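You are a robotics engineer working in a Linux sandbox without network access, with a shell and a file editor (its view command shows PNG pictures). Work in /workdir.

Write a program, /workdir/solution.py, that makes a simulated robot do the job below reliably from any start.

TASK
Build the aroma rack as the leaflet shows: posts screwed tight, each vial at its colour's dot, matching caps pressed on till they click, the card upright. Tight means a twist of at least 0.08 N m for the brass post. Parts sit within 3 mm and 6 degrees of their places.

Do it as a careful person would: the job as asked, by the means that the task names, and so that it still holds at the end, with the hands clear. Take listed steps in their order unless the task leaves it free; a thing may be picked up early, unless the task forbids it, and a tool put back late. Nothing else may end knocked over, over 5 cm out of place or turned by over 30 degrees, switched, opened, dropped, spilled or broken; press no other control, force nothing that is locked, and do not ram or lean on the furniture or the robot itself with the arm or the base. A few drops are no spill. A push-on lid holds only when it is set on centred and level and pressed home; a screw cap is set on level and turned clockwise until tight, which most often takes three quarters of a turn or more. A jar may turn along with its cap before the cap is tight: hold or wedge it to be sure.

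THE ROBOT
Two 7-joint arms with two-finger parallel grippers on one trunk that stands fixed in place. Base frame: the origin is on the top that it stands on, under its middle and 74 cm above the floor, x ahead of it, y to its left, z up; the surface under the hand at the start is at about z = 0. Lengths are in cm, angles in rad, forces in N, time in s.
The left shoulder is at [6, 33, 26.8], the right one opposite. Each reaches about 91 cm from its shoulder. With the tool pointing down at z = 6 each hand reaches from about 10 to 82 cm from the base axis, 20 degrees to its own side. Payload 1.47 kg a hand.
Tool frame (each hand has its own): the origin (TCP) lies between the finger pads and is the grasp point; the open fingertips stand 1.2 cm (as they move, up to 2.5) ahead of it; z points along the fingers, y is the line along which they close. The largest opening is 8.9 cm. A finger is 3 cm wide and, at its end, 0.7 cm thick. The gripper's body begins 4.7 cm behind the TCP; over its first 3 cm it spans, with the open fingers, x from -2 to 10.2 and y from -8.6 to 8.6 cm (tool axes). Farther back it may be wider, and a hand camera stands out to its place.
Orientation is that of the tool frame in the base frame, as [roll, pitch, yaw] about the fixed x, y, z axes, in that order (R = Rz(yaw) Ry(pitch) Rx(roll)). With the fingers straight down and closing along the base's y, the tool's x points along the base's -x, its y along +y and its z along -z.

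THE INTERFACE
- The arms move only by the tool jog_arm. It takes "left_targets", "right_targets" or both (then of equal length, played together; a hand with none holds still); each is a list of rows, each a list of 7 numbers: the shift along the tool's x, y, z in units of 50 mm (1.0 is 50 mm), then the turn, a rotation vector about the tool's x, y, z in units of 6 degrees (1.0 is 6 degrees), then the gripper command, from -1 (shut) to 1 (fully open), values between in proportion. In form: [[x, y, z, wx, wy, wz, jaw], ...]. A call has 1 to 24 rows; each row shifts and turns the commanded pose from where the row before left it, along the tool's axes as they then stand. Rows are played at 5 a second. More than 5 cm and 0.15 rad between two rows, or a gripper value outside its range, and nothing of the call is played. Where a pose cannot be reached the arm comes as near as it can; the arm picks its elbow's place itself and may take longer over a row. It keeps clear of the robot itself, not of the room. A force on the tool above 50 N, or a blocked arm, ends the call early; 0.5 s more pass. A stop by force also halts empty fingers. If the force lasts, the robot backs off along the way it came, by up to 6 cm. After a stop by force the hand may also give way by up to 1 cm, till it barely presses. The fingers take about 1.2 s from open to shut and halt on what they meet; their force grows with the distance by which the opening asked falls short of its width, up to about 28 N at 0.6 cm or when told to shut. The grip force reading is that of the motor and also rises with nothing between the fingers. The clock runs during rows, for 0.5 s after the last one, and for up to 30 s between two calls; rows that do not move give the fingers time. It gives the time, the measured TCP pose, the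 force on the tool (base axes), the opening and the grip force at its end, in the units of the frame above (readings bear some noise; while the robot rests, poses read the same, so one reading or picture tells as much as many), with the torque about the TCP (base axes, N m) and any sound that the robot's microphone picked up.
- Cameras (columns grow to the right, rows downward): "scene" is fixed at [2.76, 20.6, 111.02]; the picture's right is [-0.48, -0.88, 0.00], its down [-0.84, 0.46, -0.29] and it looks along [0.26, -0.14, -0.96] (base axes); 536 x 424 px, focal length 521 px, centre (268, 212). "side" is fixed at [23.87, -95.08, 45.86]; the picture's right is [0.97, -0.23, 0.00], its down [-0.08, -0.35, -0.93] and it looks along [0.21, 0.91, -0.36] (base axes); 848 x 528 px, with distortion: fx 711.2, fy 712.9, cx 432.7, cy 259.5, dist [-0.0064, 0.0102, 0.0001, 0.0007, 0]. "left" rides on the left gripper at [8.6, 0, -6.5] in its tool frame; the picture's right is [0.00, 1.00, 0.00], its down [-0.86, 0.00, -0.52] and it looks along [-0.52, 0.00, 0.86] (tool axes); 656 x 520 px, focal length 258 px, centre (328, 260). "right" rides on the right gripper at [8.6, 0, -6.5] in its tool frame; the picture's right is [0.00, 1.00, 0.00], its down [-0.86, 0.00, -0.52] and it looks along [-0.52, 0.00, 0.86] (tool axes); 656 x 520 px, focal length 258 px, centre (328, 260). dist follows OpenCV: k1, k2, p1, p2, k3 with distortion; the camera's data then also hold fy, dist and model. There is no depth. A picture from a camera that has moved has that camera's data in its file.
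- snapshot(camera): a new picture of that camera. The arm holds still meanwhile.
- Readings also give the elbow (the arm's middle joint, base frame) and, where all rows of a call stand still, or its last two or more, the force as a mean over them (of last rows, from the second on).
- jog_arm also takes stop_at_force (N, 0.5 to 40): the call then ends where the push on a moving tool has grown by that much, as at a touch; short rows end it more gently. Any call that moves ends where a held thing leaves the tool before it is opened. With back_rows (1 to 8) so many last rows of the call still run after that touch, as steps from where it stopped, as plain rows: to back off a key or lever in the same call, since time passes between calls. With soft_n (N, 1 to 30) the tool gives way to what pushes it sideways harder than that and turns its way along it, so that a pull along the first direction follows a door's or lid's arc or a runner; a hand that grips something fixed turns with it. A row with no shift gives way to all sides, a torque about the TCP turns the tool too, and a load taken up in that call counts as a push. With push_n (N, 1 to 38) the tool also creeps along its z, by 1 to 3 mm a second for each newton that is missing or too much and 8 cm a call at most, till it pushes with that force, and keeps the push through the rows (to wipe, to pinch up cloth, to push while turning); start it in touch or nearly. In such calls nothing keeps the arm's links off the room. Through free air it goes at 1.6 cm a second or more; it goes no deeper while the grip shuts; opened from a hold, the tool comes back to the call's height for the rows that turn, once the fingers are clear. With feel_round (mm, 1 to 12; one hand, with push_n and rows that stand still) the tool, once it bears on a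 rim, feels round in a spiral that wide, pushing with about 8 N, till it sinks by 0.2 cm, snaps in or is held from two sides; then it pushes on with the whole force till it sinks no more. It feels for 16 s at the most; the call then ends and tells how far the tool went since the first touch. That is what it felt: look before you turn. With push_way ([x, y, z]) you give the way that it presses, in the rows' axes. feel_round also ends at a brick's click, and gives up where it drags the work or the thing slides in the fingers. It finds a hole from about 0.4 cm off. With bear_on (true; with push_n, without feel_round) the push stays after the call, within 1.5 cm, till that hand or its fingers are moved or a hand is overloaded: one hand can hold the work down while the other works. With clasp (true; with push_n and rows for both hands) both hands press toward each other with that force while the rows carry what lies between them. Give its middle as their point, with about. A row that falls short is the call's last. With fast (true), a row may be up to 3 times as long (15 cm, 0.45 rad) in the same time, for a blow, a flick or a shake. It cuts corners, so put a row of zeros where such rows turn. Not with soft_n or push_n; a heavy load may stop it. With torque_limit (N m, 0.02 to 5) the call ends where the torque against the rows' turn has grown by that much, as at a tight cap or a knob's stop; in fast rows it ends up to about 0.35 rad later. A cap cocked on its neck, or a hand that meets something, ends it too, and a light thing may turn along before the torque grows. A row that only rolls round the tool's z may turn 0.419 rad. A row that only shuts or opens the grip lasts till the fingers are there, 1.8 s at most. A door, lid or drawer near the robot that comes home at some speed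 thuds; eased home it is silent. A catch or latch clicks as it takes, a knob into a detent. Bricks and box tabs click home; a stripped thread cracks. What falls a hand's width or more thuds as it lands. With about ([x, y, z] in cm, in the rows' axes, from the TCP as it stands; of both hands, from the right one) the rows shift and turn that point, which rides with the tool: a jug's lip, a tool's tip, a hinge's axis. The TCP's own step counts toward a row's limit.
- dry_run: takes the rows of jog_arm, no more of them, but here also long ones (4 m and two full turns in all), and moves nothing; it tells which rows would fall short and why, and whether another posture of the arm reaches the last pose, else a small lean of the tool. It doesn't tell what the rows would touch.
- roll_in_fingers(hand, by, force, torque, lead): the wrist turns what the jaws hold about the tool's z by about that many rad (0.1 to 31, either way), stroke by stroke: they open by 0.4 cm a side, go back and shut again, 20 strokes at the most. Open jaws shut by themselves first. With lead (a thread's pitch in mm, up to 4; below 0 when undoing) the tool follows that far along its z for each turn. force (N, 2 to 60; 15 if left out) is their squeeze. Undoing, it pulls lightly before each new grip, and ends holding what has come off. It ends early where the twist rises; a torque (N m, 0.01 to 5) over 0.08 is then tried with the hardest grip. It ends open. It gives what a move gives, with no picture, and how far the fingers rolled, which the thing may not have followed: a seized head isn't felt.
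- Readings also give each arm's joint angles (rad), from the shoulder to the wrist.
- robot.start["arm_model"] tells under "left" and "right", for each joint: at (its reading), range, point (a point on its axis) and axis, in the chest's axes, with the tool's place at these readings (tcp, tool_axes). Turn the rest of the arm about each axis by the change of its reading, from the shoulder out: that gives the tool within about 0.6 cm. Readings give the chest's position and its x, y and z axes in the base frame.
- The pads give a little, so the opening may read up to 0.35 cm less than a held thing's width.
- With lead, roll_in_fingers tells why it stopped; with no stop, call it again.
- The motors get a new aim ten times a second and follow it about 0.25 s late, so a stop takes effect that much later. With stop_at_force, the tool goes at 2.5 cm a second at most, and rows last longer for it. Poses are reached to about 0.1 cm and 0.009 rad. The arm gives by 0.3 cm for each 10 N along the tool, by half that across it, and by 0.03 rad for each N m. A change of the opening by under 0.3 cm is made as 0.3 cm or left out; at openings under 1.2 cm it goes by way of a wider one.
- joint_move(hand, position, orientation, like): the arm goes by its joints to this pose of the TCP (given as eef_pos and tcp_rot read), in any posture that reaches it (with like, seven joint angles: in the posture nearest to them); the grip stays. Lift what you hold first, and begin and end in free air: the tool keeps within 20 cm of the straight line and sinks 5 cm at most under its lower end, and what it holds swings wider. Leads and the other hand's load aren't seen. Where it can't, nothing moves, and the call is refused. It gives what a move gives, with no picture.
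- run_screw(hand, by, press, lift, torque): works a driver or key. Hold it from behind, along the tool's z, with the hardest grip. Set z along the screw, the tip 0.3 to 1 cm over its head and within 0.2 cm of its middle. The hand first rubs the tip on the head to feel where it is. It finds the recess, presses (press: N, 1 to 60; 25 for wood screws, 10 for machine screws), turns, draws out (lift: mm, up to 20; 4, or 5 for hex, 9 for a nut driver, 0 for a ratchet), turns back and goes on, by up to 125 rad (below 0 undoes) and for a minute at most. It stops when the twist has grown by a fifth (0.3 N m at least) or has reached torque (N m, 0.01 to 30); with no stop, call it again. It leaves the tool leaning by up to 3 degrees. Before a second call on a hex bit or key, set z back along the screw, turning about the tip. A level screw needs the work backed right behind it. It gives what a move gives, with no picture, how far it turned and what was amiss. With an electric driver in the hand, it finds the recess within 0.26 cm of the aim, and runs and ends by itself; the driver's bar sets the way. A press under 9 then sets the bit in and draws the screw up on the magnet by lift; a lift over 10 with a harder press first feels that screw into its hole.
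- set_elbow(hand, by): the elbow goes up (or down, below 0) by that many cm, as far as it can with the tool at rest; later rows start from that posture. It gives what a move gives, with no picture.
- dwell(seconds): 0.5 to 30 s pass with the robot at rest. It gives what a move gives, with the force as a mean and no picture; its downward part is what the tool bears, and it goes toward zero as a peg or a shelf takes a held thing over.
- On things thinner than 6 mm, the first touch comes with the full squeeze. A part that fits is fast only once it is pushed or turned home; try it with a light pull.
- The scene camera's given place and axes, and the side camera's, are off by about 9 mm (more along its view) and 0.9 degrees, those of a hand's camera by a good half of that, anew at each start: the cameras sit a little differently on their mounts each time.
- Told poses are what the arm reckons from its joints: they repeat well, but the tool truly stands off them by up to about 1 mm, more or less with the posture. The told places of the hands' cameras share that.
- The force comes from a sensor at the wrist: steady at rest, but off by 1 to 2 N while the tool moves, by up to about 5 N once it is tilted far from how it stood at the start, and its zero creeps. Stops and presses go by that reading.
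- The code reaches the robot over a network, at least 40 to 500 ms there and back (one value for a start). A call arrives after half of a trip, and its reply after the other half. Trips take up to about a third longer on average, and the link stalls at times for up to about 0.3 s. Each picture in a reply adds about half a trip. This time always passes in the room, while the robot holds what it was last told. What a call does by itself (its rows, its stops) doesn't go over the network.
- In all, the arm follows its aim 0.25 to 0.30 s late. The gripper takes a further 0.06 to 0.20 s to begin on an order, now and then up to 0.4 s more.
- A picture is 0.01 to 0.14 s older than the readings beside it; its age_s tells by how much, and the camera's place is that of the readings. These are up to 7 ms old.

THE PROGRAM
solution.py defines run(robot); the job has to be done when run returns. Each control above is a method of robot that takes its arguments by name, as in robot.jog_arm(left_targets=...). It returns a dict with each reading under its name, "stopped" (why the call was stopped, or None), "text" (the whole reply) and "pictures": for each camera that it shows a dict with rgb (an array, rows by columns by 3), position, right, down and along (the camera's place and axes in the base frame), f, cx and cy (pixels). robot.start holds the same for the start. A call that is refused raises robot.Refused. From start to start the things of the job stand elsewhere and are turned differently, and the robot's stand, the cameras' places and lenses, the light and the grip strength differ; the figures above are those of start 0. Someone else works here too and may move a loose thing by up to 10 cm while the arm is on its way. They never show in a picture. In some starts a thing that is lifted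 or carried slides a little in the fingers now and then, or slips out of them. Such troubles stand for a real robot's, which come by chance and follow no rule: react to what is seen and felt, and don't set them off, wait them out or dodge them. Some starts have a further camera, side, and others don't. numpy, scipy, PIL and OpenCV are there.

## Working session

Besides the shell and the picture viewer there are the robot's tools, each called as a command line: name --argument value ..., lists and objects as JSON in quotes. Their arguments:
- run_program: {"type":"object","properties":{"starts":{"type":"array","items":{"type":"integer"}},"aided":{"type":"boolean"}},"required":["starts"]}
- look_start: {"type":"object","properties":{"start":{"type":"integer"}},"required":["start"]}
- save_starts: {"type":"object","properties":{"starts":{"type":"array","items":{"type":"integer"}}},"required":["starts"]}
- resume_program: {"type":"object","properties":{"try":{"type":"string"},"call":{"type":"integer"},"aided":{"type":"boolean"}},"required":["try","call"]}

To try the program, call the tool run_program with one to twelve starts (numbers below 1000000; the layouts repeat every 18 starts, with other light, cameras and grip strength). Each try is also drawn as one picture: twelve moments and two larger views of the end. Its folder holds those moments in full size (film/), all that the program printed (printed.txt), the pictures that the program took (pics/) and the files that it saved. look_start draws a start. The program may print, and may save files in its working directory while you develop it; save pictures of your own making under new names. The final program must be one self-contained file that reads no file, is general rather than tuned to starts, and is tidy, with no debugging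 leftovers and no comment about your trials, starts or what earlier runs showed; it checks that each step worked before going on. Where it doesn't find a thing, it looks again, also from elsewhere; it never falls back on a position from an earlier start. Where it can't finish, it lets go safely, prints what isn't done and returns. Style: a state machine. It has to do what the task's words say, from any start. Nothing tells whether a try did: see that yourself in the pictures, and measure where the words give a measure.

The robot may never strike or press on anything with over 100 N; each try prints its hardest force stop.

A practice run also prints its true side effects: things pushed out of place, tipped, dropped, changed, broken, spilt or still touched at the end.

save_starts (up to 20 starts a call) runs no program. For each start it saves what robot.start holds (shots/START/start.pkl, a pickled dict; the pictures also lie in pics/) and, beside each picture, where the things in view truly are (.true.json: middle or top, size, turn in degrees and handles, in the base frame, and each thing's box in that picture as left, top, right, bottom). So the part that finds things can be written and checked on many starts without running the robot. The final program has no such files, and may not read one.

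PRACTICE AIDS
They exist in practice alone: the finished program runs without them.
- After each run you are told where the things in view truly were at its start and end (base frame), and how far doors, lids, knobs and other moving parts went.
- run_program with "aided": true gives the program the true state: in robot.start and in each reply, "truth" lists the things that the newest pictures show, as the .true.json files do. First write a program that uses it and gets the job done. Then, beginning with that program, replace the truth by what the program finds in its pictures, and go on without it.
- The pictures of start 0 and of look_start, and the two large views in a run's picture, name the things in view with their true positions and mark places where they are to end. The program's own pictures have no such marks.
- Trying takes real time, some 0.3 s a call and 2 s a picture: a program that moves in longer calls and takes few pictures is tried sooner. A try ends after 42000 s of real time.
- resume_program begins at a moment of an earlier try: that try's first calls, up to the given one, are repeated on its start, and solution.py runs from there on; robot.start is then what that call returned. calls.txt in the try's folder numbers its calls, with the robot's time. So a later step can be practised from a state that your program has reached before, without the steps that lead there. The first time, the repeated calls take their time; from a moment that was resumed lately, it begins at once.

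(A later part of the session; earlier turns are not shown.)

```bash
cd /workdir; cat src/j_hands.py src/k_fit.py
```

```text
# ---------------------------------------------------------------------------------------------
# Taking and setting down
# ---------------------------------------------------------------------------------------------

TOUCH, DRAG = 5.0, 4.0
# Fingers that shut from wider than this swing forward so far that they would ram the ground if they missed.
WIDE_GRIP = 5.0
# How far a held part may have moved: as the fingers shut, while they hold it, and once it has slid.
# The axes are those of the finger pads, with z downward.
SHUT_DOUBT = np.array([0.03, 0.03, 0.003, 0.003, 0.003, 0.003])
HELD_DOUBT = np.array([0.003, 0.003, 0.05, 0.001, 0.003, 0.001])
SLID_DOUBT = np.array([0.02, 0.003, 0.15, 0.001, 0.02, 0.001])
SLIDES = [(slide, 0) for slide in (0.35, 0.8, 1.3, 1.9)]
SWINGS = [(0.2, swing * DEG) for swing in symmetric(2, 5, 9, 14, 20)]
# How each part may slide down and swing between the pads; a cap may also creep up, and the card is gauged by touch.
MISHAPS = {"base": SLIDES + SWINGS, "rail": SLIDES + SWINGS, "post": SLIDES, "vial": SLIDES,
           "cap": SLIDES + [(-0.5, 0)]}
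# The offsets, along and across the pads and about the upright, at which a part that has caught on a rim is
# lowered again; a card that is held by its edges may sit askew.
FEELERS = [np.zeros(3)] + [radius * level((first + angle) * DEG) for radius, first in
                           ((0.1, 0), (0.2, 0), (0.2, 45), (0.3, 0)) for angle in (0, 180, 90, 270)]
EDGE_FEELERS = [(x, 0.0, spin * DEG) for spin in symmetric(0, 1.3, 2.6) for x in symmetric(0, 0.1, 0.2, 0.3)]
HOLDER_DEPTHS = {"post": RING_HEIGHT, "vial": CUP_HEIGHT, "card": CARD_STAND[2]}


class Hands:
    """Takes a part, carries it and sets it down, looking and feeling at each step."""

    def __init__(self, body, eyes):
        self.body, self.eyes, self.world = body, eyes, eyes.world
        self.grips = GripPlanner(body.planner)
        self.part = self.carry = self.hand = self.origin = self.width = self.score = None

    @property
    def is_holding(self):
        return self.hand is not None and self.body.load[self.hand] is not None

    @property
    def is_by_edges(self):
        return self.part.kind == "card" and self.carry.grip.width == CARD[0]

    def matched(self, frame, like):
        """The part's pose, turned about its own symmetry to be nearest to the other pose."""
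        if self.part.kind in PAINTED:
            return pose(frame[:3, 3], align(like[:3, 2], frame[:3, 2]) @ like[:3, :3])
        return min(frame @ symmetries(self.part.kind), key=lambda option: gap(option, like)[1])

    def tool_for(self, frame):
        return frame @ inverse(self.body.load[self.hand][1])

    def held_pose(self):
        return self.body.tool(self.hand) @ self.body.load[self.hand][1]

    def height_over(self, frame):
        return self.held_pose()[2, 3] - frame[2, 3]

    def approach(self, part, carry):
        """Brings the open fingers down around the part, having looked again where it is."""
        body, eyes, hand, grip, way = self.body, self.eyes, carry.hand, carry.grip, carry.pick
        self.part, self.carry, self.hand = part, carry, hand
        cramped = body.planner.arm_gap(hand, way.posture[None], OPEN)[0] < 0
        body.reach(hand, shifted(way.tool, way.rise * EZ), way.posture, grip.opening if cramped else OPEN)
        views = [eyes.snap(hand)]
        eyes.review(views, [part])
        if not eyes.confirm(part, views, SURE / 2 if part.kind in PAINTED else SURE):
            raise Lost(part, "is not at its place")
        tool = self.matched(part.pose, way.frame) @ grip.tool
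        if self.grips.squeeze(part, tool[None], grip, 0.04)[0] == np.inf:
            raise Trouble(f"the {part.name} needs another grip")
        body.jaw[hand] = grip.opening
        body.go(hand, shifted(tool, way.rise * EZ), speed=6, settle=5)
        body.retreat[hand] = body.aim[hand]
        if not body.move(hand, tool, stop_at_force=TOUCH):
            note("touched", body.tool(hand)[:3, 3] - tool[:3, 3], sound(body))
            if not body.reading["stopped"] or gap(body.tool(hand), tool)[0] > 0.25:
                raise Lost(part, "could not be reached")
            body.go(hand, shifted(body.aim[hand], 0.08 * EZ))
        close = [eyes.snap(hand)]
        if eyes.in_view(part, close) > 0.25:
            if eyes.refit(part, close)[0] < SURE / 3 or not eyes.confirm(part, views + close, SURE / 2):
                raise Lost(part, "has left its place")
        self.origin = self.matched(part.pose, way.frame)
        aside = (self.origin @ grip.tool - body.tool(hand))[:3, 3] * (1, 1, 0)
        if length(aside) > 0.05:
            body.go(hand, shifted(body.aim[hand], aside), stop_at_force=TOUCH)
        if self.is_by_edges:
            room = np.min(body.planner.hand_gaps(body.aim[hand][None], grip.width, [part]))
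            body.move(hand, shifted(body.aim[hand], -np.clip(room, 0.15, 0.7) * EZ), speed=1, stop_at_force=TOUCH)
        body.heard = []

    def lift(self):
        """Shuts the fingers on the part and raises it clear of the things around."""
        body, part, hand, grip = self.body, self.part, self.hand, self.carry.grip
        self.width = body.set_jaw(hand, grip.width - 1.1 if grip.width > WIDE_GRIP else 0.0)
        note("grip", self.width, body.reading[hand + "_grip_force"], body.force(hand))
        if not -min(0.45, grip.width / 2) < self.width - grip.width < 0.25:
            raise Lost(part, "is not between the fingers")
        body.load[hand], self.score = (part, inverse(body.tool(hand)) @ self.origin), 0.0
        self.check_load(SHUT_DOUBT)
        body.go(hand, shifted(body.aim[hand], 2.5 * EZ), speed=4, settle=0)
        body.back_off(hand)
        self.check_load()

    def feel_load(self):
        if self.body.opening(self.hand) < self.width - min(0.4, self.width / 2):
            self.part.last, self.part.pose = middle_of(self.part, self.held_pose()), None
            self.body.load[self.hand] = None
            raise Lost(self.part, "has slipped out of the fingers")

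    def check_load(self, doubt=HELD_DOUBT):
        """Makes sure that the part is still held, and finds how it sits in the fingers; gives the view."""
        self.feel_load()
        part, in_hand = self.body.load[self.hand]
        view, hiders = self.eyes.snap(self.hand), self.world.things([part])
        across = view.tool[:3, 1]
        along = unit(np.cross(EZ, across))
        pinch = pose(apply(view.tool, 1.5 * EZ), np.column_stack([along, across, np.cross(along, across)]))

        def fitted(slide, swing, leeway):
            start = pinch @ pose(slide * EZ, turn(swing * EY)) @ inverse(pinch) @ view.tool @ in_hand
            frame = fit(OUTLINES[part.kind], start, [view], leeway, NEAR, pinch, hiders)
            return merit(part, frame, [view], hiders), frame

        score, frame = fitted(0, 0, doubt)
        if score < min(0.55, self.score - 0.1) and part.kind in MISHAPS:
            best = max((fitted(*mishap, SLID_DOUBT) for mishap in MISHAPS[part.kind]), key=lambda option: option[0])
            score, frame = best if best[0] > score + 0.18 else (score, frame)
        found = inverse(view.tool) @ frame
        note("in hand", score, found[:3, 3] - in_hand[:3, 3],
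             turn_vector(found[:3, :3] @ in_hand[:3, :3].T) / DEG, self.body.opening(self.hand), part=part, frame=frame)
        self.body.load[self.hand], part.pose, self.score = (part, found), frame, score
        return view

    def bring(self, way):
        """Carries the part to the top of the way down and gives a view from there."""
        body, hand = self.body, self.hand
        body.reach(hand, shifted(way.tool, way.rise * EZ), way.posture)
        body.rest()
        body.retreat[hand] = body.aim[hand]
        return self.check_load()

    def lower(self, frame, entry, home):
        """Lowers the part from over a rim that is entry above the pose until it bears less than home above it."""
        body, hand = self.body, self.hand
        across = unit(body.tool(hand)[:3, 1] * (1, 1, 0))
        feelers = EDGE_FEELERS if self.is_by_edges else FEELERS
        for x, y, spin in feelers if entry else feelers[:1]:
            goal = shifted(self.tool_for(frame @ flat_pose(0, 0, 0, spin)), x * np.cross(EZ, across) + y * across)
            for height, speed in ((entry + 0.5, 3), (-0.9, 1.5)):
                unhindered = body.move(hand, shifted(goal, height * EZ), speed=speed, stop_at_force=TOUCH)
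                self.feel_load()
            if unhindered:
                raise Trouble(f"the {self.part.name} finds nothing to rest on")
            note("lowered", (round(float(x), 2), round(float(y), 2), round(spin / DEG, 1)), body.tool(hand)[:3, 3] - goal[:3, 3], body.force(hand), sound(body))
            if self.height_over(frame) > home:
                self.check_load()
            if self.height_over(frame) < home:
                return
            body.go(hand, shifted(body.aim[hand], max(0.3, entry + 0.6 - self.height_over(frame)) * EZ), speed=3)
        raise Trouble(f"the {self.part.name} does not go down to its place")

    def gauge(self, frame):
        """Feels how far down the part hangs by setting it on flat ground, where it has the given pose."""
        body, hand = self.body, self.hand
        above = shifted(self.tool_for(frame), self.height_over(frame) * EZ)
        if body.move(hand, above, shifted(self.tool_for(frame), -1.0 * EZ), stop_at_force=TOUCH):
            self.feel_load()
            raise Trouble(f"the {self.part.name} does not touch down")
        note("gauged", self.height_over(frame), sound(body))
        body.load[hand] = self.part, inverse(body.tool(hand)) @ shifted(self.held_pose(), -self.height_over(frame) * EZ)

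    def release(self, frame):
        self.body.set_jaw(self.hand, self.carry.grip.opening)
        self.body.load[self.hand] = None
        self.body.take_aim(self.hand)
        self.world.place(self.part, frame)

    def set_down(self, way, frame, entry=0.0):
        """Carries the held part to a free place, lowers it until it bears and lets go."""
        hand, part = self.hand, self.part
        self.eyes.review([self.bring(way)], [part])
        self.lower(frame, entry, 0.8)
        self.release(frame)
        self.body.back_off(hand)
        if not self.eyes.confirm(part, [self.eyes.snap(hand)]):
            raise Lost(part, "did not stay where it was set")

    def put_back(self):
        """Sets the held part down where it was taken from."""
        self.feel_load()
        entry = 0.0 if is_lying(self.origin) else HOLDER_DEPTHS.get(self.part.kind, 0.0)
        self.set_down(self.carry.pick, self.origin, entry)

    def put_aside(self):
        """Lowers the held part where the hand is until it bears on something, and lets go."""
        body, hand = self.body, self.hand
        if body.retreat[hand] is None:
            body.retreat[hand] = body.aim[hand]
        body.move(hand, shifted(body.aim[hand], -self.held_pose()[2, 3] * EZ), stop_at_force=TOUCH)
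        self.release(self.held_pose())
        self.part.doubted = True

    def push(self, part, stroke):
        """Slides the part along with the shut fingertips; it has to be looked at afresh afterward."""
        body, hand, way = self.body, stroke.hand, stroke.pick
        self.part, self.carry, self.hand = part, stroke, hand
        body.reach(hand, shifted(way.tool, way.rise * EZ), way.posture, 0.0)
        if not self.eyes.confirm(part, [self.eyes.snap(hand)], SURE / 2) or gap(part.pose, way.frame)[0] > 0.6:
            raise Lost(part, "is not at its place")
        body.retreat[hand] = body.aim[hand]
        if not body.move(hand, way.tool, stop_at_force=TOUCH) and gap(body.tool(hand), way.tool)[0] > 0.25:
            raise Lost(part, "could not be reached")
        shift, drawn = (stroke.place.tool - way.tool)[:3, 3], is_flat_card(part)
        if drawn:
            pressing = dict(push_n=DRAG, push_way=(-way.tool[2, :3]).tolist())
            body.move(hand, body.aim[hand], settle=5, **pressing)
            body.move(hand, shifted(body.aim[hand], shift), speed=1.5, **pressing)
            body.take_aim(hand)
        else:
            body.move(hand, stroke.place.tool, speed=2, stop_at_force=TOUCH)
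        share = (body.tool(hand) - way.tool)[:3, 3] @ shift / (shift @ shift)
        note("pushed", share, (body.tool(hand) - way.tool)[:3, 3], body.force(hand), sound(body))
        part.pose, part.doubted = between(way.frame, stroke.place.frame, share), True
        body.go(hand, shifted(body.aim[hand], 0.5 * EZ if drawn else -0.1 * share * shift), speed=4)
        body.back_off(hand)

    def withdraw(self):
        """Opens an empty hand that is down among the things and lifts it clear."""
        if self.hand is not None and self.body.retreat[self.hand] is not None:
            self.body.set_jaw(self.hand, self.carry.grip.opening)
            self.body.back_off(self.hand)


# ---------------------------------------------------------------------------------------------
# Fitting parts to the rack
# ---------------------------------------------------------------------------------------------

# How far above its seat a part first meets the rack, and how far above it may come to rest.
ENTRY = {"post": STUD_HEIGHT, "rail": POST_LENGTH - POST_SHOULDER, "vial": POCKET_DEPTH + POST_SHOULDER + RAIL[2],
         "cap": 1.3, "card": HOLDER[2]}
HOME = {"post": 0.62, "rail": 0.25, "vial": 0.3, "cap": 0.45, "card": 0.7}
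ON_POINT, UPRIGHT = 0.96, 1.4 * DEG
TIGHT, THREAD, PRESSES = 0.12, 1.0, (24, 33, 40)


class Fitter:
    """Lowers a held part into its seat on the rack and fastens it there."""

    def __init__(self, hands):
        self.hands, self.body, self.eyes, self.world = hands, hands.body, hands.eyes, hands.world

    def sight(self, seat, view):
        """Where the view shows the seat to be; a cap's seat goes with its vial, which has some play."""
        world, eyes, part = self.world, self.eyes, self.hands.part
        least = 0.3 if part is world.rail else 0.12
        if eyes.in_view(world.base, [view]) > least and not eyes.confirm(world.base, [view], SURE / 2):
            raise Lost(world.base, "is not at its place")
        frame = world.base.pose @ seat
        if part.kind == "cap":
            vial = world.vials[COLOURS.index(part.colour)]
            score, found = eyes.refit(vial, [view])
            if score < SURE / 4:
                vial.unseat()
                raise Lost(vial, "is no longer in its seat")
            aside = (apply(found, STOPPER[1] * EZ) - frame[:3, 3]) * (1, 1, 0)
            note("vial top", score, aside, part=vial, frame=found)
            frame = shifted(frame, aside) if score > SURE and length(aside) < 0.35 else frame
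        return self.hands.matched(frame, self.hands.carry.place.frame)

    def peer(self):
        """A view of the base past the held rail, which hides it from straight above."""
        hand, across = self.hands.hand, self.world.base.pose[:3, 1]
        self.body.move(hand, shifted(self.body.aim[hand], math.copysign(8.0, across[0]) * across), stop_at_force=TOUCH)
        return self.hands.check_load()

    def insert(self, seat):
        """Lowers the held part into the seat, having looked where that is from afar and from close by."""
        hands, kind = self.hands, self.hands.part.kind
        view = hands.bring(hands.carry.place)
        frame = self.sight(seat, self.peer() if kind == "rail" else view)
        over = ENTRY[kind] + (2.0 if kind == "cap" else 0.9)
        if kind == "card":
            hands.gauge(shifted(frame, -2.0 * self.world.base.pose[:3, 1]))
            self.body.go(hands.hand, shifted(self.body.aim[hands.hand], over * EZ), speed=4)
        self.body.go(hands.hand, shifted(hands.tool_for(frame), over * EZ), stop_at_force=TOUCH)
        frame = self.sight(seat, hands.check_load())
        if kind == "post":
            hands.lower(frame, ENTRY[kind], ON_POINT)
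            if self.coax(frame):
                return
            self.body.go(hands.hand, shifted(self.body.aim[hands.hand], 0.9 * EZ), speed=3, stop_at_force=TOUCH)
            frame = self.sight(seat, hands.check_load())
        hands.lower(frame, ENTRY[kind], HOME[kind])

    def coax(self, frame):
        """Works a post that has caught on the point of its stud down onto it; tells whether it went."""
        body, hands, hand = self.body, self.hands, self.hands.hand
        rolls = [0.08] * 5 + [-0.08] * 10 + [0.08] * 5
        wiggle = [body.row(hand, np.eye(4), flat_pose(0, 0, 0, roll)) for roll in rolls], dict(push_n=7, soft_n=2)
        spiral = body.still_rows(hand, 4), dict(push_n=9, feel_round=2)
        for rows, options in (wiggle, spiral, wiggle, spiral):
            if hands.height_over(frame) < HOME["post"]:
                break
            body.call("jog_arm", **{hand + "_targets": rows}, **options)
            body.take_aim(hand)
            hands.feel_load()
            note("coax", list(options), hands.height_over(frame), body.force(hand), sound(body))
        return hands.height_over(frame) < HOME["post"]

    def screw(self, seat):
        """Turns the post down its stud; tells whether it came to bear the torque."""
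        body, hand = self.body, self.hands.hand
        wrist, tight = body.posture(hand)[6], False
        self.world.place(self.hands.part, self.world.base.pose @ seat)
        body.load[hand] = None
        for _ in range(4):
            reply = body.call("roll_in_fingers", hand=hand, by=20.0, force=15, torque=TIGHT, lead=THREAD)
            note("roll", sound(body), self.body.tool(hand)[:3, 3] - body.aim[hand][:3, 3])
            tight = "torque" in (reply["stopped"] or "")
            if tight:
                break
        body.take_aim(hand)
        self.hands.release(self.world.base.pose @ seat)
        back = (wrist - body.posture(hand)[6]) * body.planner.arms[hand].wrist_sense
        body.go(hand, *[body.aim[hand] @ flat_pose(0, 0, 0, back * step / 4) for step in (1, 2, 3, 4)])
        return tight

    def press(self):
        """Lets go of the cap on its vial and presses it with the shut fingertips; tells whether it clicked."""
        body, hands, hand = self.body, self.hands, self.hands.hand
        cap = hands.held_pose() if hands.is_holding else hands.part.pose
        hands.release(cap)
        top = pose(apply(cap, (CAP_HEIGHT + reach_of_tips(0.0)) * EZ), body.aim[hand][:3, :3])
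        body.go(hand, shifted(body.aim[hand], (CAP_HEIGHT + 0.6) * EZ), speed=4, settle=0)
        body.set_jaw(hand, 0.0)
        body.go(hand, shifted(top, 0.5 * EZ), speed=4)
        for force in PRESSES:
            if self.has_clicked():
                break
            body.move(hand, shifted(top, -1.8 * EZ), speed=1.0, stop_at_force=force)
            note("press", force, body.tool(hand)[:3, 3] - top[:3, 3], body.force(hand), sound(body))
        return self.has_clicked()

    def has_clicked(self):
        return any(word in sound for sound in self.body.heard for word in ("snap", "click"))

    def steady(self, seat):
        """Lets go of the card in its slot and rights it between the barely open fingers while it leans."""
        body, hands, hand = self.body, self.hands, self.hands.hand
        frame = hands.matched(self.world.base.pose @ seat, hands.carry.place.frame)
        if not hands.is_holding:
            body.go(hand, frame @ hands.carry.grip.tool, speed=2, stop_at_force=TOUCH)
        hands.release(frame)
        for attempt in range(9):
            body.rest()
            lean = self.lean(seat, [self.eyes.snap(hand)])
            if abs(lean) < UPRIGHT:
                return
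            if attempt:
                body.go(hand, shifted(body.aim[hand], math.copysign(0.06, lean) * self.world.base.pose[:3, 1]), speed=1)
            body.set_jaw(hand, CARD[1] + 0.06)
            note("guided", body.opening(hand))
            body.rest(1.0)
            body.set_jaw(hand, hands.carry.grip.opening)

    def lean(self, seat, views):
        """By what angle about its lower edge the card leans in the slot."""
        slot = self.world.base.pose @ seat
        _, frame = fit_card_in_slot(slot, views, self.world.things([self.world.card]), across=0.03)
        note("lean", turn_vector(slot[:3, :3].T @ frame[:3, :3])[0] / DEG, part=self.world.card, frame=frame)
        return turn_vector(slot[:3, :3].T @ frame[:3, :3])[0]

    def is_seated(self, part, seat, views):
        """Whether the views bear out that the part is in its seat; the pale card shows less well than the rest."""
        frame, hiders = self.world.base.pose @ seat, self.world.things([part])
        outline, doubt = OUTLINES[part.kind], doubt_of(0.03, 0.2, 0.004, 0.003)
        fits = [fit(outline, shifted(frame, rise * EZ), views, doubt, hiders=hiders) for rise in (0.0, 0.5, 1.0)]
        score = max(merit(part, found, views, hiders) - 0.08 * (found[2, 3] - frame[2, 3]) for found in fits)
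        note("seated", part.name, score, part=part, frame=frame)
        return score > (SURE / 2 if part.kind == "card" else SURE)
```

```bash
cd /workdir; cat src/z_job.py src/b_arm.py
```

```text
# ---------------------------------------------------------------------------------------------
# The job as a state machine
# ---------------------------------------------------------------------------------------------

TRIES_PER_PART, RECOVERIES = 16, 30


class Job:
    """Each state is a method that gives the next one; a trouble in any of them leads to recover."""

    def __init__(self, robot):
        self.world = World()
        self.body = Body(robot, Planner(robot.start, self.world))
        self.eyes = Eyes(self.body)
        self.hands = Hands(self.body, self.eyes)
        self.fitter = Fitter(self.hands)
        self.part = self.seat = self.carry = self.trouble = self.failed = None
        self.tries, self.hemmed_in = Counter(), []

    def run(self):
        state = self.survey
        while state is not None:
            try:
                state = state()
            except Trouble as trouble:
                note("TROUBLE", state.__name__, trouble)
                self.trouble, self.failed = trouble, state
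                state = self.stop if isinstance(trouble, Hopeless) else self.recover

    def survey(self):
        """Finds the board and the base, calibrates the cameras on the base, then finds all parts."""
        world, eyes = self.world, self.eyes
        world.board, views = None, eyes.survey("right")
        world.board = guess = find_board(views) if views else None
        views += eyes.survey("left")
        world.board = find_board(views) if views else None
        if world.board is None:
            raise Trouble("the work board is not to be seen")
        if guess is None or gap(guess, world.board)[0] > 3:
            views += eyes.survey("left")
        world.place(world.base, find_base(views, world, TopView()))
        if world.base.pose is None:
            raise Trouble("the base is not to be seen")
        eyes.calibrate(views)
        world.board = fit(OUTLINES["board"], world.board, views, doubt_of(0.5, 1e-3, 1e-4, 0.01), WIDE)
        world.dots = dot_colours(world.base.pose, views)
        if world.dots is None:
            raise Trouble("the dots on the base cannot be read")
        for parts in ([world.rail], [world.card], world.vials, world.caps, world.posts):
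            eyes.detect(parts, views, fallen=parts is world.posts)
        return self.choose

    def choose(self):
        """Goes on with the first part in the leaflet's order that is not in its place.

        A post across the board's edge would roll away at the least nudge, so it is made safe first.
        """
        world = self.world
        todo = [part for part in world.parts if not part.done]
        unsure = [part for part in world.parts if part.seat is None and (part.pose is None or part.doubted)]
        if not todo and not unsure:
            return self.inspect
        perched = [part for part in todo if part not in unsure + self.hemmed_in and world.is_perched(part)]
        alike = perched or [part for part in todo if part.kind == todo[0].kind]
        self.part = unsure[0] if unsure else min(alike, key=self.hemmed_in.count)
        self.tries[self.part] += 1
        if self.tries[self.part] > TRIES_PER_PART:
            raise Hopeless(f"the {self.part.name} could not be fitted")
        return self.locate if unsure else self.plan

    def locate(self):
        part = self.part
        if part.pose is None or not self.eyes.study(part):
            self.eyes.seek(part)
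        part.doubted = False
        return self.choose

    def plan(self):
        part, grips = self.part, self.hands.grips
        if is_fallen(part) and not self.eyes.study(part):
            return self.choose
        if part is self.world.base:
            self.seat, self.carry = None, grips.base_carry()
            if self.carry is None:
                part.done = True
                return self.choose
        elif self.world.seat_under(part) is not None:
            self.seat = self.world.seat_under(part)
            self.carry = grips.carry(part, [(0.0, part.pose)], SEAT_GRIPS[part.kind])
            if self.carry is None:
                raise Hopeless(f"the {part.name} cannot be reached in its seat")
            return self.revisit
        else:
            self.seat, self.carry = grips.next_carry(part, self.world.free_seats(part))
            if self.carry is None:
                self.hemmed_in.append(part)
                return self.push if self.hemmed_in.count(part) > 1 else self.choose
        note("PLAN", part.name, "seat" if self.seat is not None else self.carry.place.frame[:3, 2:].T, self.carry.hand,
             self.carry.cost, self.carry.grip.cost, self.carry.pick.cost, self.carry.pick.rise)
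        return self.take

    def push(self):
        """Slides a part that the fingers cannot get around into the open."""
        self.carry = self.hands.grips.push(self.part)
        if self.carry is None:
            raise Hopeless(f"the {self.part.name} cannot be gripped")
        note("PUSH", self.part.name, self.carry.hand, self.carry.cost, (self.carry.place.frame - self.part.pose)[:3, 3])
        self.hands.push(self.part, self.carry)
        self.hands.grips.shun(self.part, self.carry, self.carry.pick)
        return self.choose

    def take(self):
        self.hands.approach(self.part, self.carry)
        self.hands.lift()
        return self.set_down if self.seat is None else self.insert

    def revisit(self):
        """Goes back to a part that stands in its seat but is not yet as it should be."""
        note("REVISIT", self.part.name)
        self.hands.approach(self.part, self.carry)
        return self.fastening()

    def fastening(self):
        states = {"post": self.screw, "cap": self.press, "card": self.steady}
        return self.let_go if self.hands.is_by_edges else states.get(self.part.kind, self.let_go)

    def set_down(self):
        self.hands.set_down(self.carry.place, self.carry.place.frame)
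        self.part.done = self.part is self.world.base
        return self.choose

    def insert(self):
        self.fitter.insert(self.seat)
        return self.fastening()

    def screw(self):
        if not self.fitter.screw(self.seat):
            raise Lost(self.part, "does not get tight")
        return self.verify

    def press(self):
        if not self.fitter.press():
            raise Lost(self.part, "does not click")
        return self.verify

    def steady(self):
        self.fitter.steady(self.seat)
        return self.verify

    def let_go(self):
        self.hands.release(self.world.base.pose @ self.seat)
        return self.verify

    def verify(self):
        """Looks whether the part has stayed in its seat, now that the fingers are off it."""
        part, hand = self.part, self.hands.hand
        self.body.back_off(hand)
        views = [self.eyes.snap(hand)]
        self.fitter.sight(self.seat, views[0])
        if not self.fitter.is_seated(part, self.seat, views):
            raise Lost(part, "has not stayed in its seat")
        if part.kind == "card" and self.tries[part] < 12 and abs(self.fitter.lean(self.seat, views)) > 2 * UPRIGHT:
            raise Lost(part, "leans in its slot")
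        part.seat, part.done = self.seat, True
        self.world.set_base(self.world.base.pose)
        return self.choose

    def recover(self):
        """Gets the hand out of the way, with a held part put back where it came from."""
        if self.world.dots is None:
            self.tries["survey"] += 1
            return self.survey if self.tries["survey"] < 3 else self.stop
        if isinstance(self.trouble, Lost):
            self.trouble.part.doubted = True
        if self.failed in (self.take, self.revisit, self.push):
            self.hands.grips.shun(self.part, self.carry, self.carry.pick)
        elif self.failed in (self.set_down, self.insert) and self.hands.is_holding:
            self.hands.grips.shun(self.part, self.carry, self.carry.place)
            self.world.base.doubted |= self.failed == self.insert
        self.tries["recover"] += 1
        if self.tries["recover"] > RECOVERIES:
            return self.stop
        if self.hands.is_holding:
            return self.put_aside if self.failed == self.put_back else self.put_back
        self.hands.withdraw()
        return self.choose

    def put_back(self):
        self.hands.put_back()
        return self.choose

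    def put_aside(self):
        self.hands.put_aside()
        self.hands.withdraw()
        return self.choose

    def inspect(self):
        """Looks the finished rack over from both sides."""
        world, eyes, views = self.world, self.eyes, []
        for x in (-10, 6):
            views += eyes.look_at(apply(world.base.pose, (x, 0, 9)), views, world.parts, distances=(19, 24))
        if not views or not eyes.confirm(world.base, views, SURE / 2):
            raise Lost(world.base, "is not at its place")
        loose = [part for part in [world.rail, *world.caps, world.card]
                 if eyes.in_view(part, views) > 0.45 and not self.fitter.is_seated(part, part.seat, views)]
        for part in loose:
            part.unseat()
        if loose:
            raise Lost(loose[0], "is no longer in its seat")
        return self.stop

    def stop(self):
        """Lets go of what is held, takes the hands clear and tells what is not done."""
        hands = self.hands
        steps = [lambda: hands.is_holding and hands.put_back(), lambda: hands.is_holding and hands.put_aside(),
                 hands.withdraw, lambda: self.body.park("left"), lambda: self.body.park("right")]
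        for step in steps:
            try:
                step()
            except Trouble as trouble:
                print(f"While stopping: {trouble}.")
        missing = [part.name for part in self.world.parts if not part.done]
        print(f"Not done ({self.trouble}): {', '.join(missing)}." if missing else "The aroma rack is built.")


def run(robot):
    Job(robot).run()

# ---------------------------------------------------------------------------------------------
# The robot's body: kinematics and covering spheres
# ---------------------------------------------------------------------------------------------

OPEN = 8.9
# Spheres of the right arm's links with all joints at zero, from its foot: link, x, y, z, radius.
# The left arm is its mirror image.
LINK_SPHERES = np.array([
    (1, 0, 0.5, 20, 4.9), (1, 0, 1.0, 26.8, 5.4), (2, 0, 5.0, 26.8, 5.2),
    (2, 0, 9.3, 26.3, 5.2), (2, 0, 9.3, 32.5, 4.8), (2, 0, 9.0, 38.5, 5.0), (2, 0, 4.5, 38.5, 4.9),
    (2, 0, 0, 39, 4.9), (2, 0, 0, 45, 4.7), (3, 1.5, -0.5, 50.5, 4.8), (3, 5.25, 0, 56.1, 5.0),
    (4, 5.25, -4.5, 56.1, 4.8), (4, 5.25, -9, 56.1, 4.8), (4, 1.5, -9, 61, 4.5),
    (4, -2.5, -8.5, 66, 4.6), (4, -2.5, -4.5, 66.5, 4.5), (4, -2.5, 0, 67, 4.6),
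    (4, -2.5, 0, 72.5, 4.3), (5, -2.5, -0.5, 77.5, 4.4), (5, -2.5, -5, 81.5, 3.6),
    (5, -2.5, -8.5, 85.5, 3.4), (5, -2.5, -8.5, 90.3, 4.2), (6, -2.5, -4, 90.3, 4.2),
    (6, -2.5, 0.5, 90.3, 4.3), (6, -6.5, 0, 89.5, 4.2), (6, -10.1, 0, 88.5, 4.4),
    (6, -10.1, 0, 94, 4.2), (6, -10.1, 0, 97.5, 4.2)], float)
FOOT_RADIUS, COLUMN_RADIUS = 6.4, 4.9


def reach_of_tips(opening):
    """How far the fingertips stand ahead of the TCP: they swing on 5.5 cm links."""
    return math.sqrt(5.5 ** 2 - (opening / 2 - 0.89) ** 2) - 3.01


def hand_spheres(opening):
    """Spheres (x, y, z, radius) that cover gripper and camera in the tool frame."""
    tip, pad = reach_of_tips(opening), opening / 2
    finger = [(x, pad + 0.32, tip - back, 0.33) for x in np.linspace(-1.2, 1.2, 5)
              for back in (0.33, 0.8, 1.3)]
    finger += [(x, pad + y, tip - 0.05, 0.05) for x in (-1.45, 1.45) for y in (0.05, 0.6)]
    finger += [(x, pad + 1.1, tip - 1.65, 0.15) for x in (-1.4, -0.5, 0.5, 1.4)]
    finger += [(x, pad + 0.62, tip - back, 0.65) for x in (-0.95, 0, 0.95) for back in (2.1, 3, 3.9)]
    finger += [(0, pad + 1.3, tip - 5.2, 1.4), (0, pad + 2.9, tip - 6.3, 1.2),
               (0, pad + 3.9, tip - 7.2, 1.1)]
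    spheres = finger + [(x, -y, z, r) for x, y, z, r in finger]
    spheres += [(x, y, -6.1, 1.5) for x in (-1.2, 1.2) for y in (-3.7, -1.25, 1.25, 3.7)]
    spheres += [(0, y, z, 3.7) for y in (-1.7, 1.7) for z in (-9.5, -13)]
    spheres += [(8.8, y, -6.9, 1.9) for y in (-0.6, 0.6)] + [(6.6, 0, -8.4, 1.0), (4.6, 0, -9.8, 1.0)]
    return np.array(spheres)


class Arm:
    """Kinematics of one arm; every method takes a batch of postures or poses."""

    def __init__(self, model, chest):
        self.zero = np.array(model["at"], float)
        self.low, self.high = np.array(model["range"], float).T
        self.point = np.array(model["point"], float) + chest
        self.axis = unit(model["axis"])
        axes = Rotation.from_matrix(np.array(model["tool_axes"], float).T).as_matrix()
        self.tcp = pose(np.array(model["tcp"], float) + chest, axes)
        self.cross = np.array([np.cross(axis, -np.eye(3)) for axis in self.axis])
        links = self.links(np.zeros((1, 7)))[0]
        self.point = np.array([apply(f, p) for f, p in zip(links, self.point)])
        self.axis = np.array([f[:3, :3] @ a for f, a in zip(links, self.axis)])
        self.cross = np.array([np.cross(axis, -np.eye(3)) for axis in self.axis])
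        self.tcp, self.zero = links[7] @ self.tcp, np.zeros(7)
        self.foot = self.point[0] * (1, 1, 0)
        self.sense = float(np.sign(self.axis[0, 2]))
        self.wrist_sense = float(np.sign(self.axis[6] @ self.tcp[:3, 2]))
        self.link_of = LINK_SPHERES[:, 0].astype(int)
        self.centres = LINK_SPHERES[:, 1:4] * (1, self.sense, 1) + self.foot

    def links(self, postures):
        """How each link has moved from the zero posture, the fixed foot first."""
        angles = (np.asarray(postures, float) - self.zero)[..., None, None]
        turns = np.eye(3) + np.sin(angles) * self.cross + (1 - np.cos(angles)) * (self.cross @ self.cross)
        steps = np.zeros(turns.shape[:2] + (4, 4))
        steps[..., :3, :3], steps[..., 3, 3] = turns, 1
        steps[..., :3, 3] = self.point - (turns @ self.point[:, :, None])[..., 0]
        frames = [np.broadcast_to(np.eye(4), steps[:, 0].shape)]
        for joint in range(7):
            frames.append(frames[-1] @ steps[:, joint])
        return np.stack(frames, 1)

    def tool(self, postures):
        return self.links(postures)[:, 7] @ self.tcp

    def spheres(self, postures):
        """The links' spheres (x, y, z, radius) in the base frame."""
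        frames = self.links(postures)[:, self.link_of]
        centres = (frames[..., :3, :3] @ self.centres[:, :, None])[..., 0] + frames[..., :3, 3]
        radii = np.broadcast_to(LINK_SPHERES[:, 4:], centres.shape[:2] + (1,))
        return np.concatenate([centres, radii], -1)

    def guess(self, targets):
        """Elbow-up postures that point the arm at the targets with the wrist rolled to suit."""
        wrists = targets[:, :3, 3] - 22 * targets[:, :3, 2] - self.foot
        bearing = np.arctan2(wrists[:, 1], wrists[:, 0])
        postures = np.tile([0, -0.2, 0, 2.2, 0, 1.1, 0], (len(targets), 1))
        postures[:, 0] = bearing * self.sense
        upright = self.tool(postures)
        step = np.swapaxes(upright[:, :3, :3], 1, 2) @ targets[:, :3, :3]
        roll = np.arctan2(step[:, 1, 0] - step[:, 0, 1], step[:, 0, 0] + step[:, 1, 1])
        postures[:, 6] = roll * self.wrist_sense
        return np.clip(postures, self.low + 0.1, self.high - 0.1)

    def solve(self, targets, seeds, rounds=30, margin=0.06, settle=0.0):
        """Damped least squares from the seeds; gives the postures and which of them arrived."""
        postures = np.array(np.broadcast_to(seeds, (len(targets), 7)), float)
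        low, high = self.low + margin, self.high - margin
        for count in range(rounds + 1):
            frames = self.links(postures)
            tools = frames[:, 7] @ self.tcp
            spin = Rotation.from_matrix(targets[:, :3, :3] @ np.swapaxes(tools[:, :3, :3], 1, 2))
            error = np.hstack([(targets[:, :3, 3] - tools[:, :3, 3]) / 30, spin.as_rotvec()])
            size = np.linalg.norm(error, axis=1)
            if count == rounds or (size.max() < 2e-4 and not settle):
                return postures, size < 3e-3
            axes = (frames[:, :7, :3, :3] @ self.axis[:, :, None])[..., 0]
            points = (frames[:, :7, :3, :3] @ self.point[:, :, None])[..., 0] + frames[:, :7, :3, 3]
            levers = np.cross(axes, tools[:, None, :3, 3] - points) / 30
            jacobian = np.concatenate([levers, axes], -1)
            push = (jacobian @ error[:, :, None])[..., 0]
            jacobian *= ~(((postures <= low) & (push < 0)) | ((postures >= high) & (push > 0)))[..., None]
            normal = np.swapaxes(jacobian, 1, 2) @ jacobian
            normal += (1e-4 + 0.05 * size ** 2)[:, None, None] * np.eye(6)
            drift = np.zeros_like(postures)
            if count < rounds - 5:
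                drift[:, 2] = -settle * postures[:, 2]
            error -= (drift[:, None] @ jacobian)[:, 0]
            step = drift + (jacobian @ np.linalg.solve(normal, error[:, :, None]))[..., 0]
            step /= np.maximum(1, np.abs(step).max(1, keepdims=True) / 0.5)
            postures = np.clip(postures + step, low, high)
```

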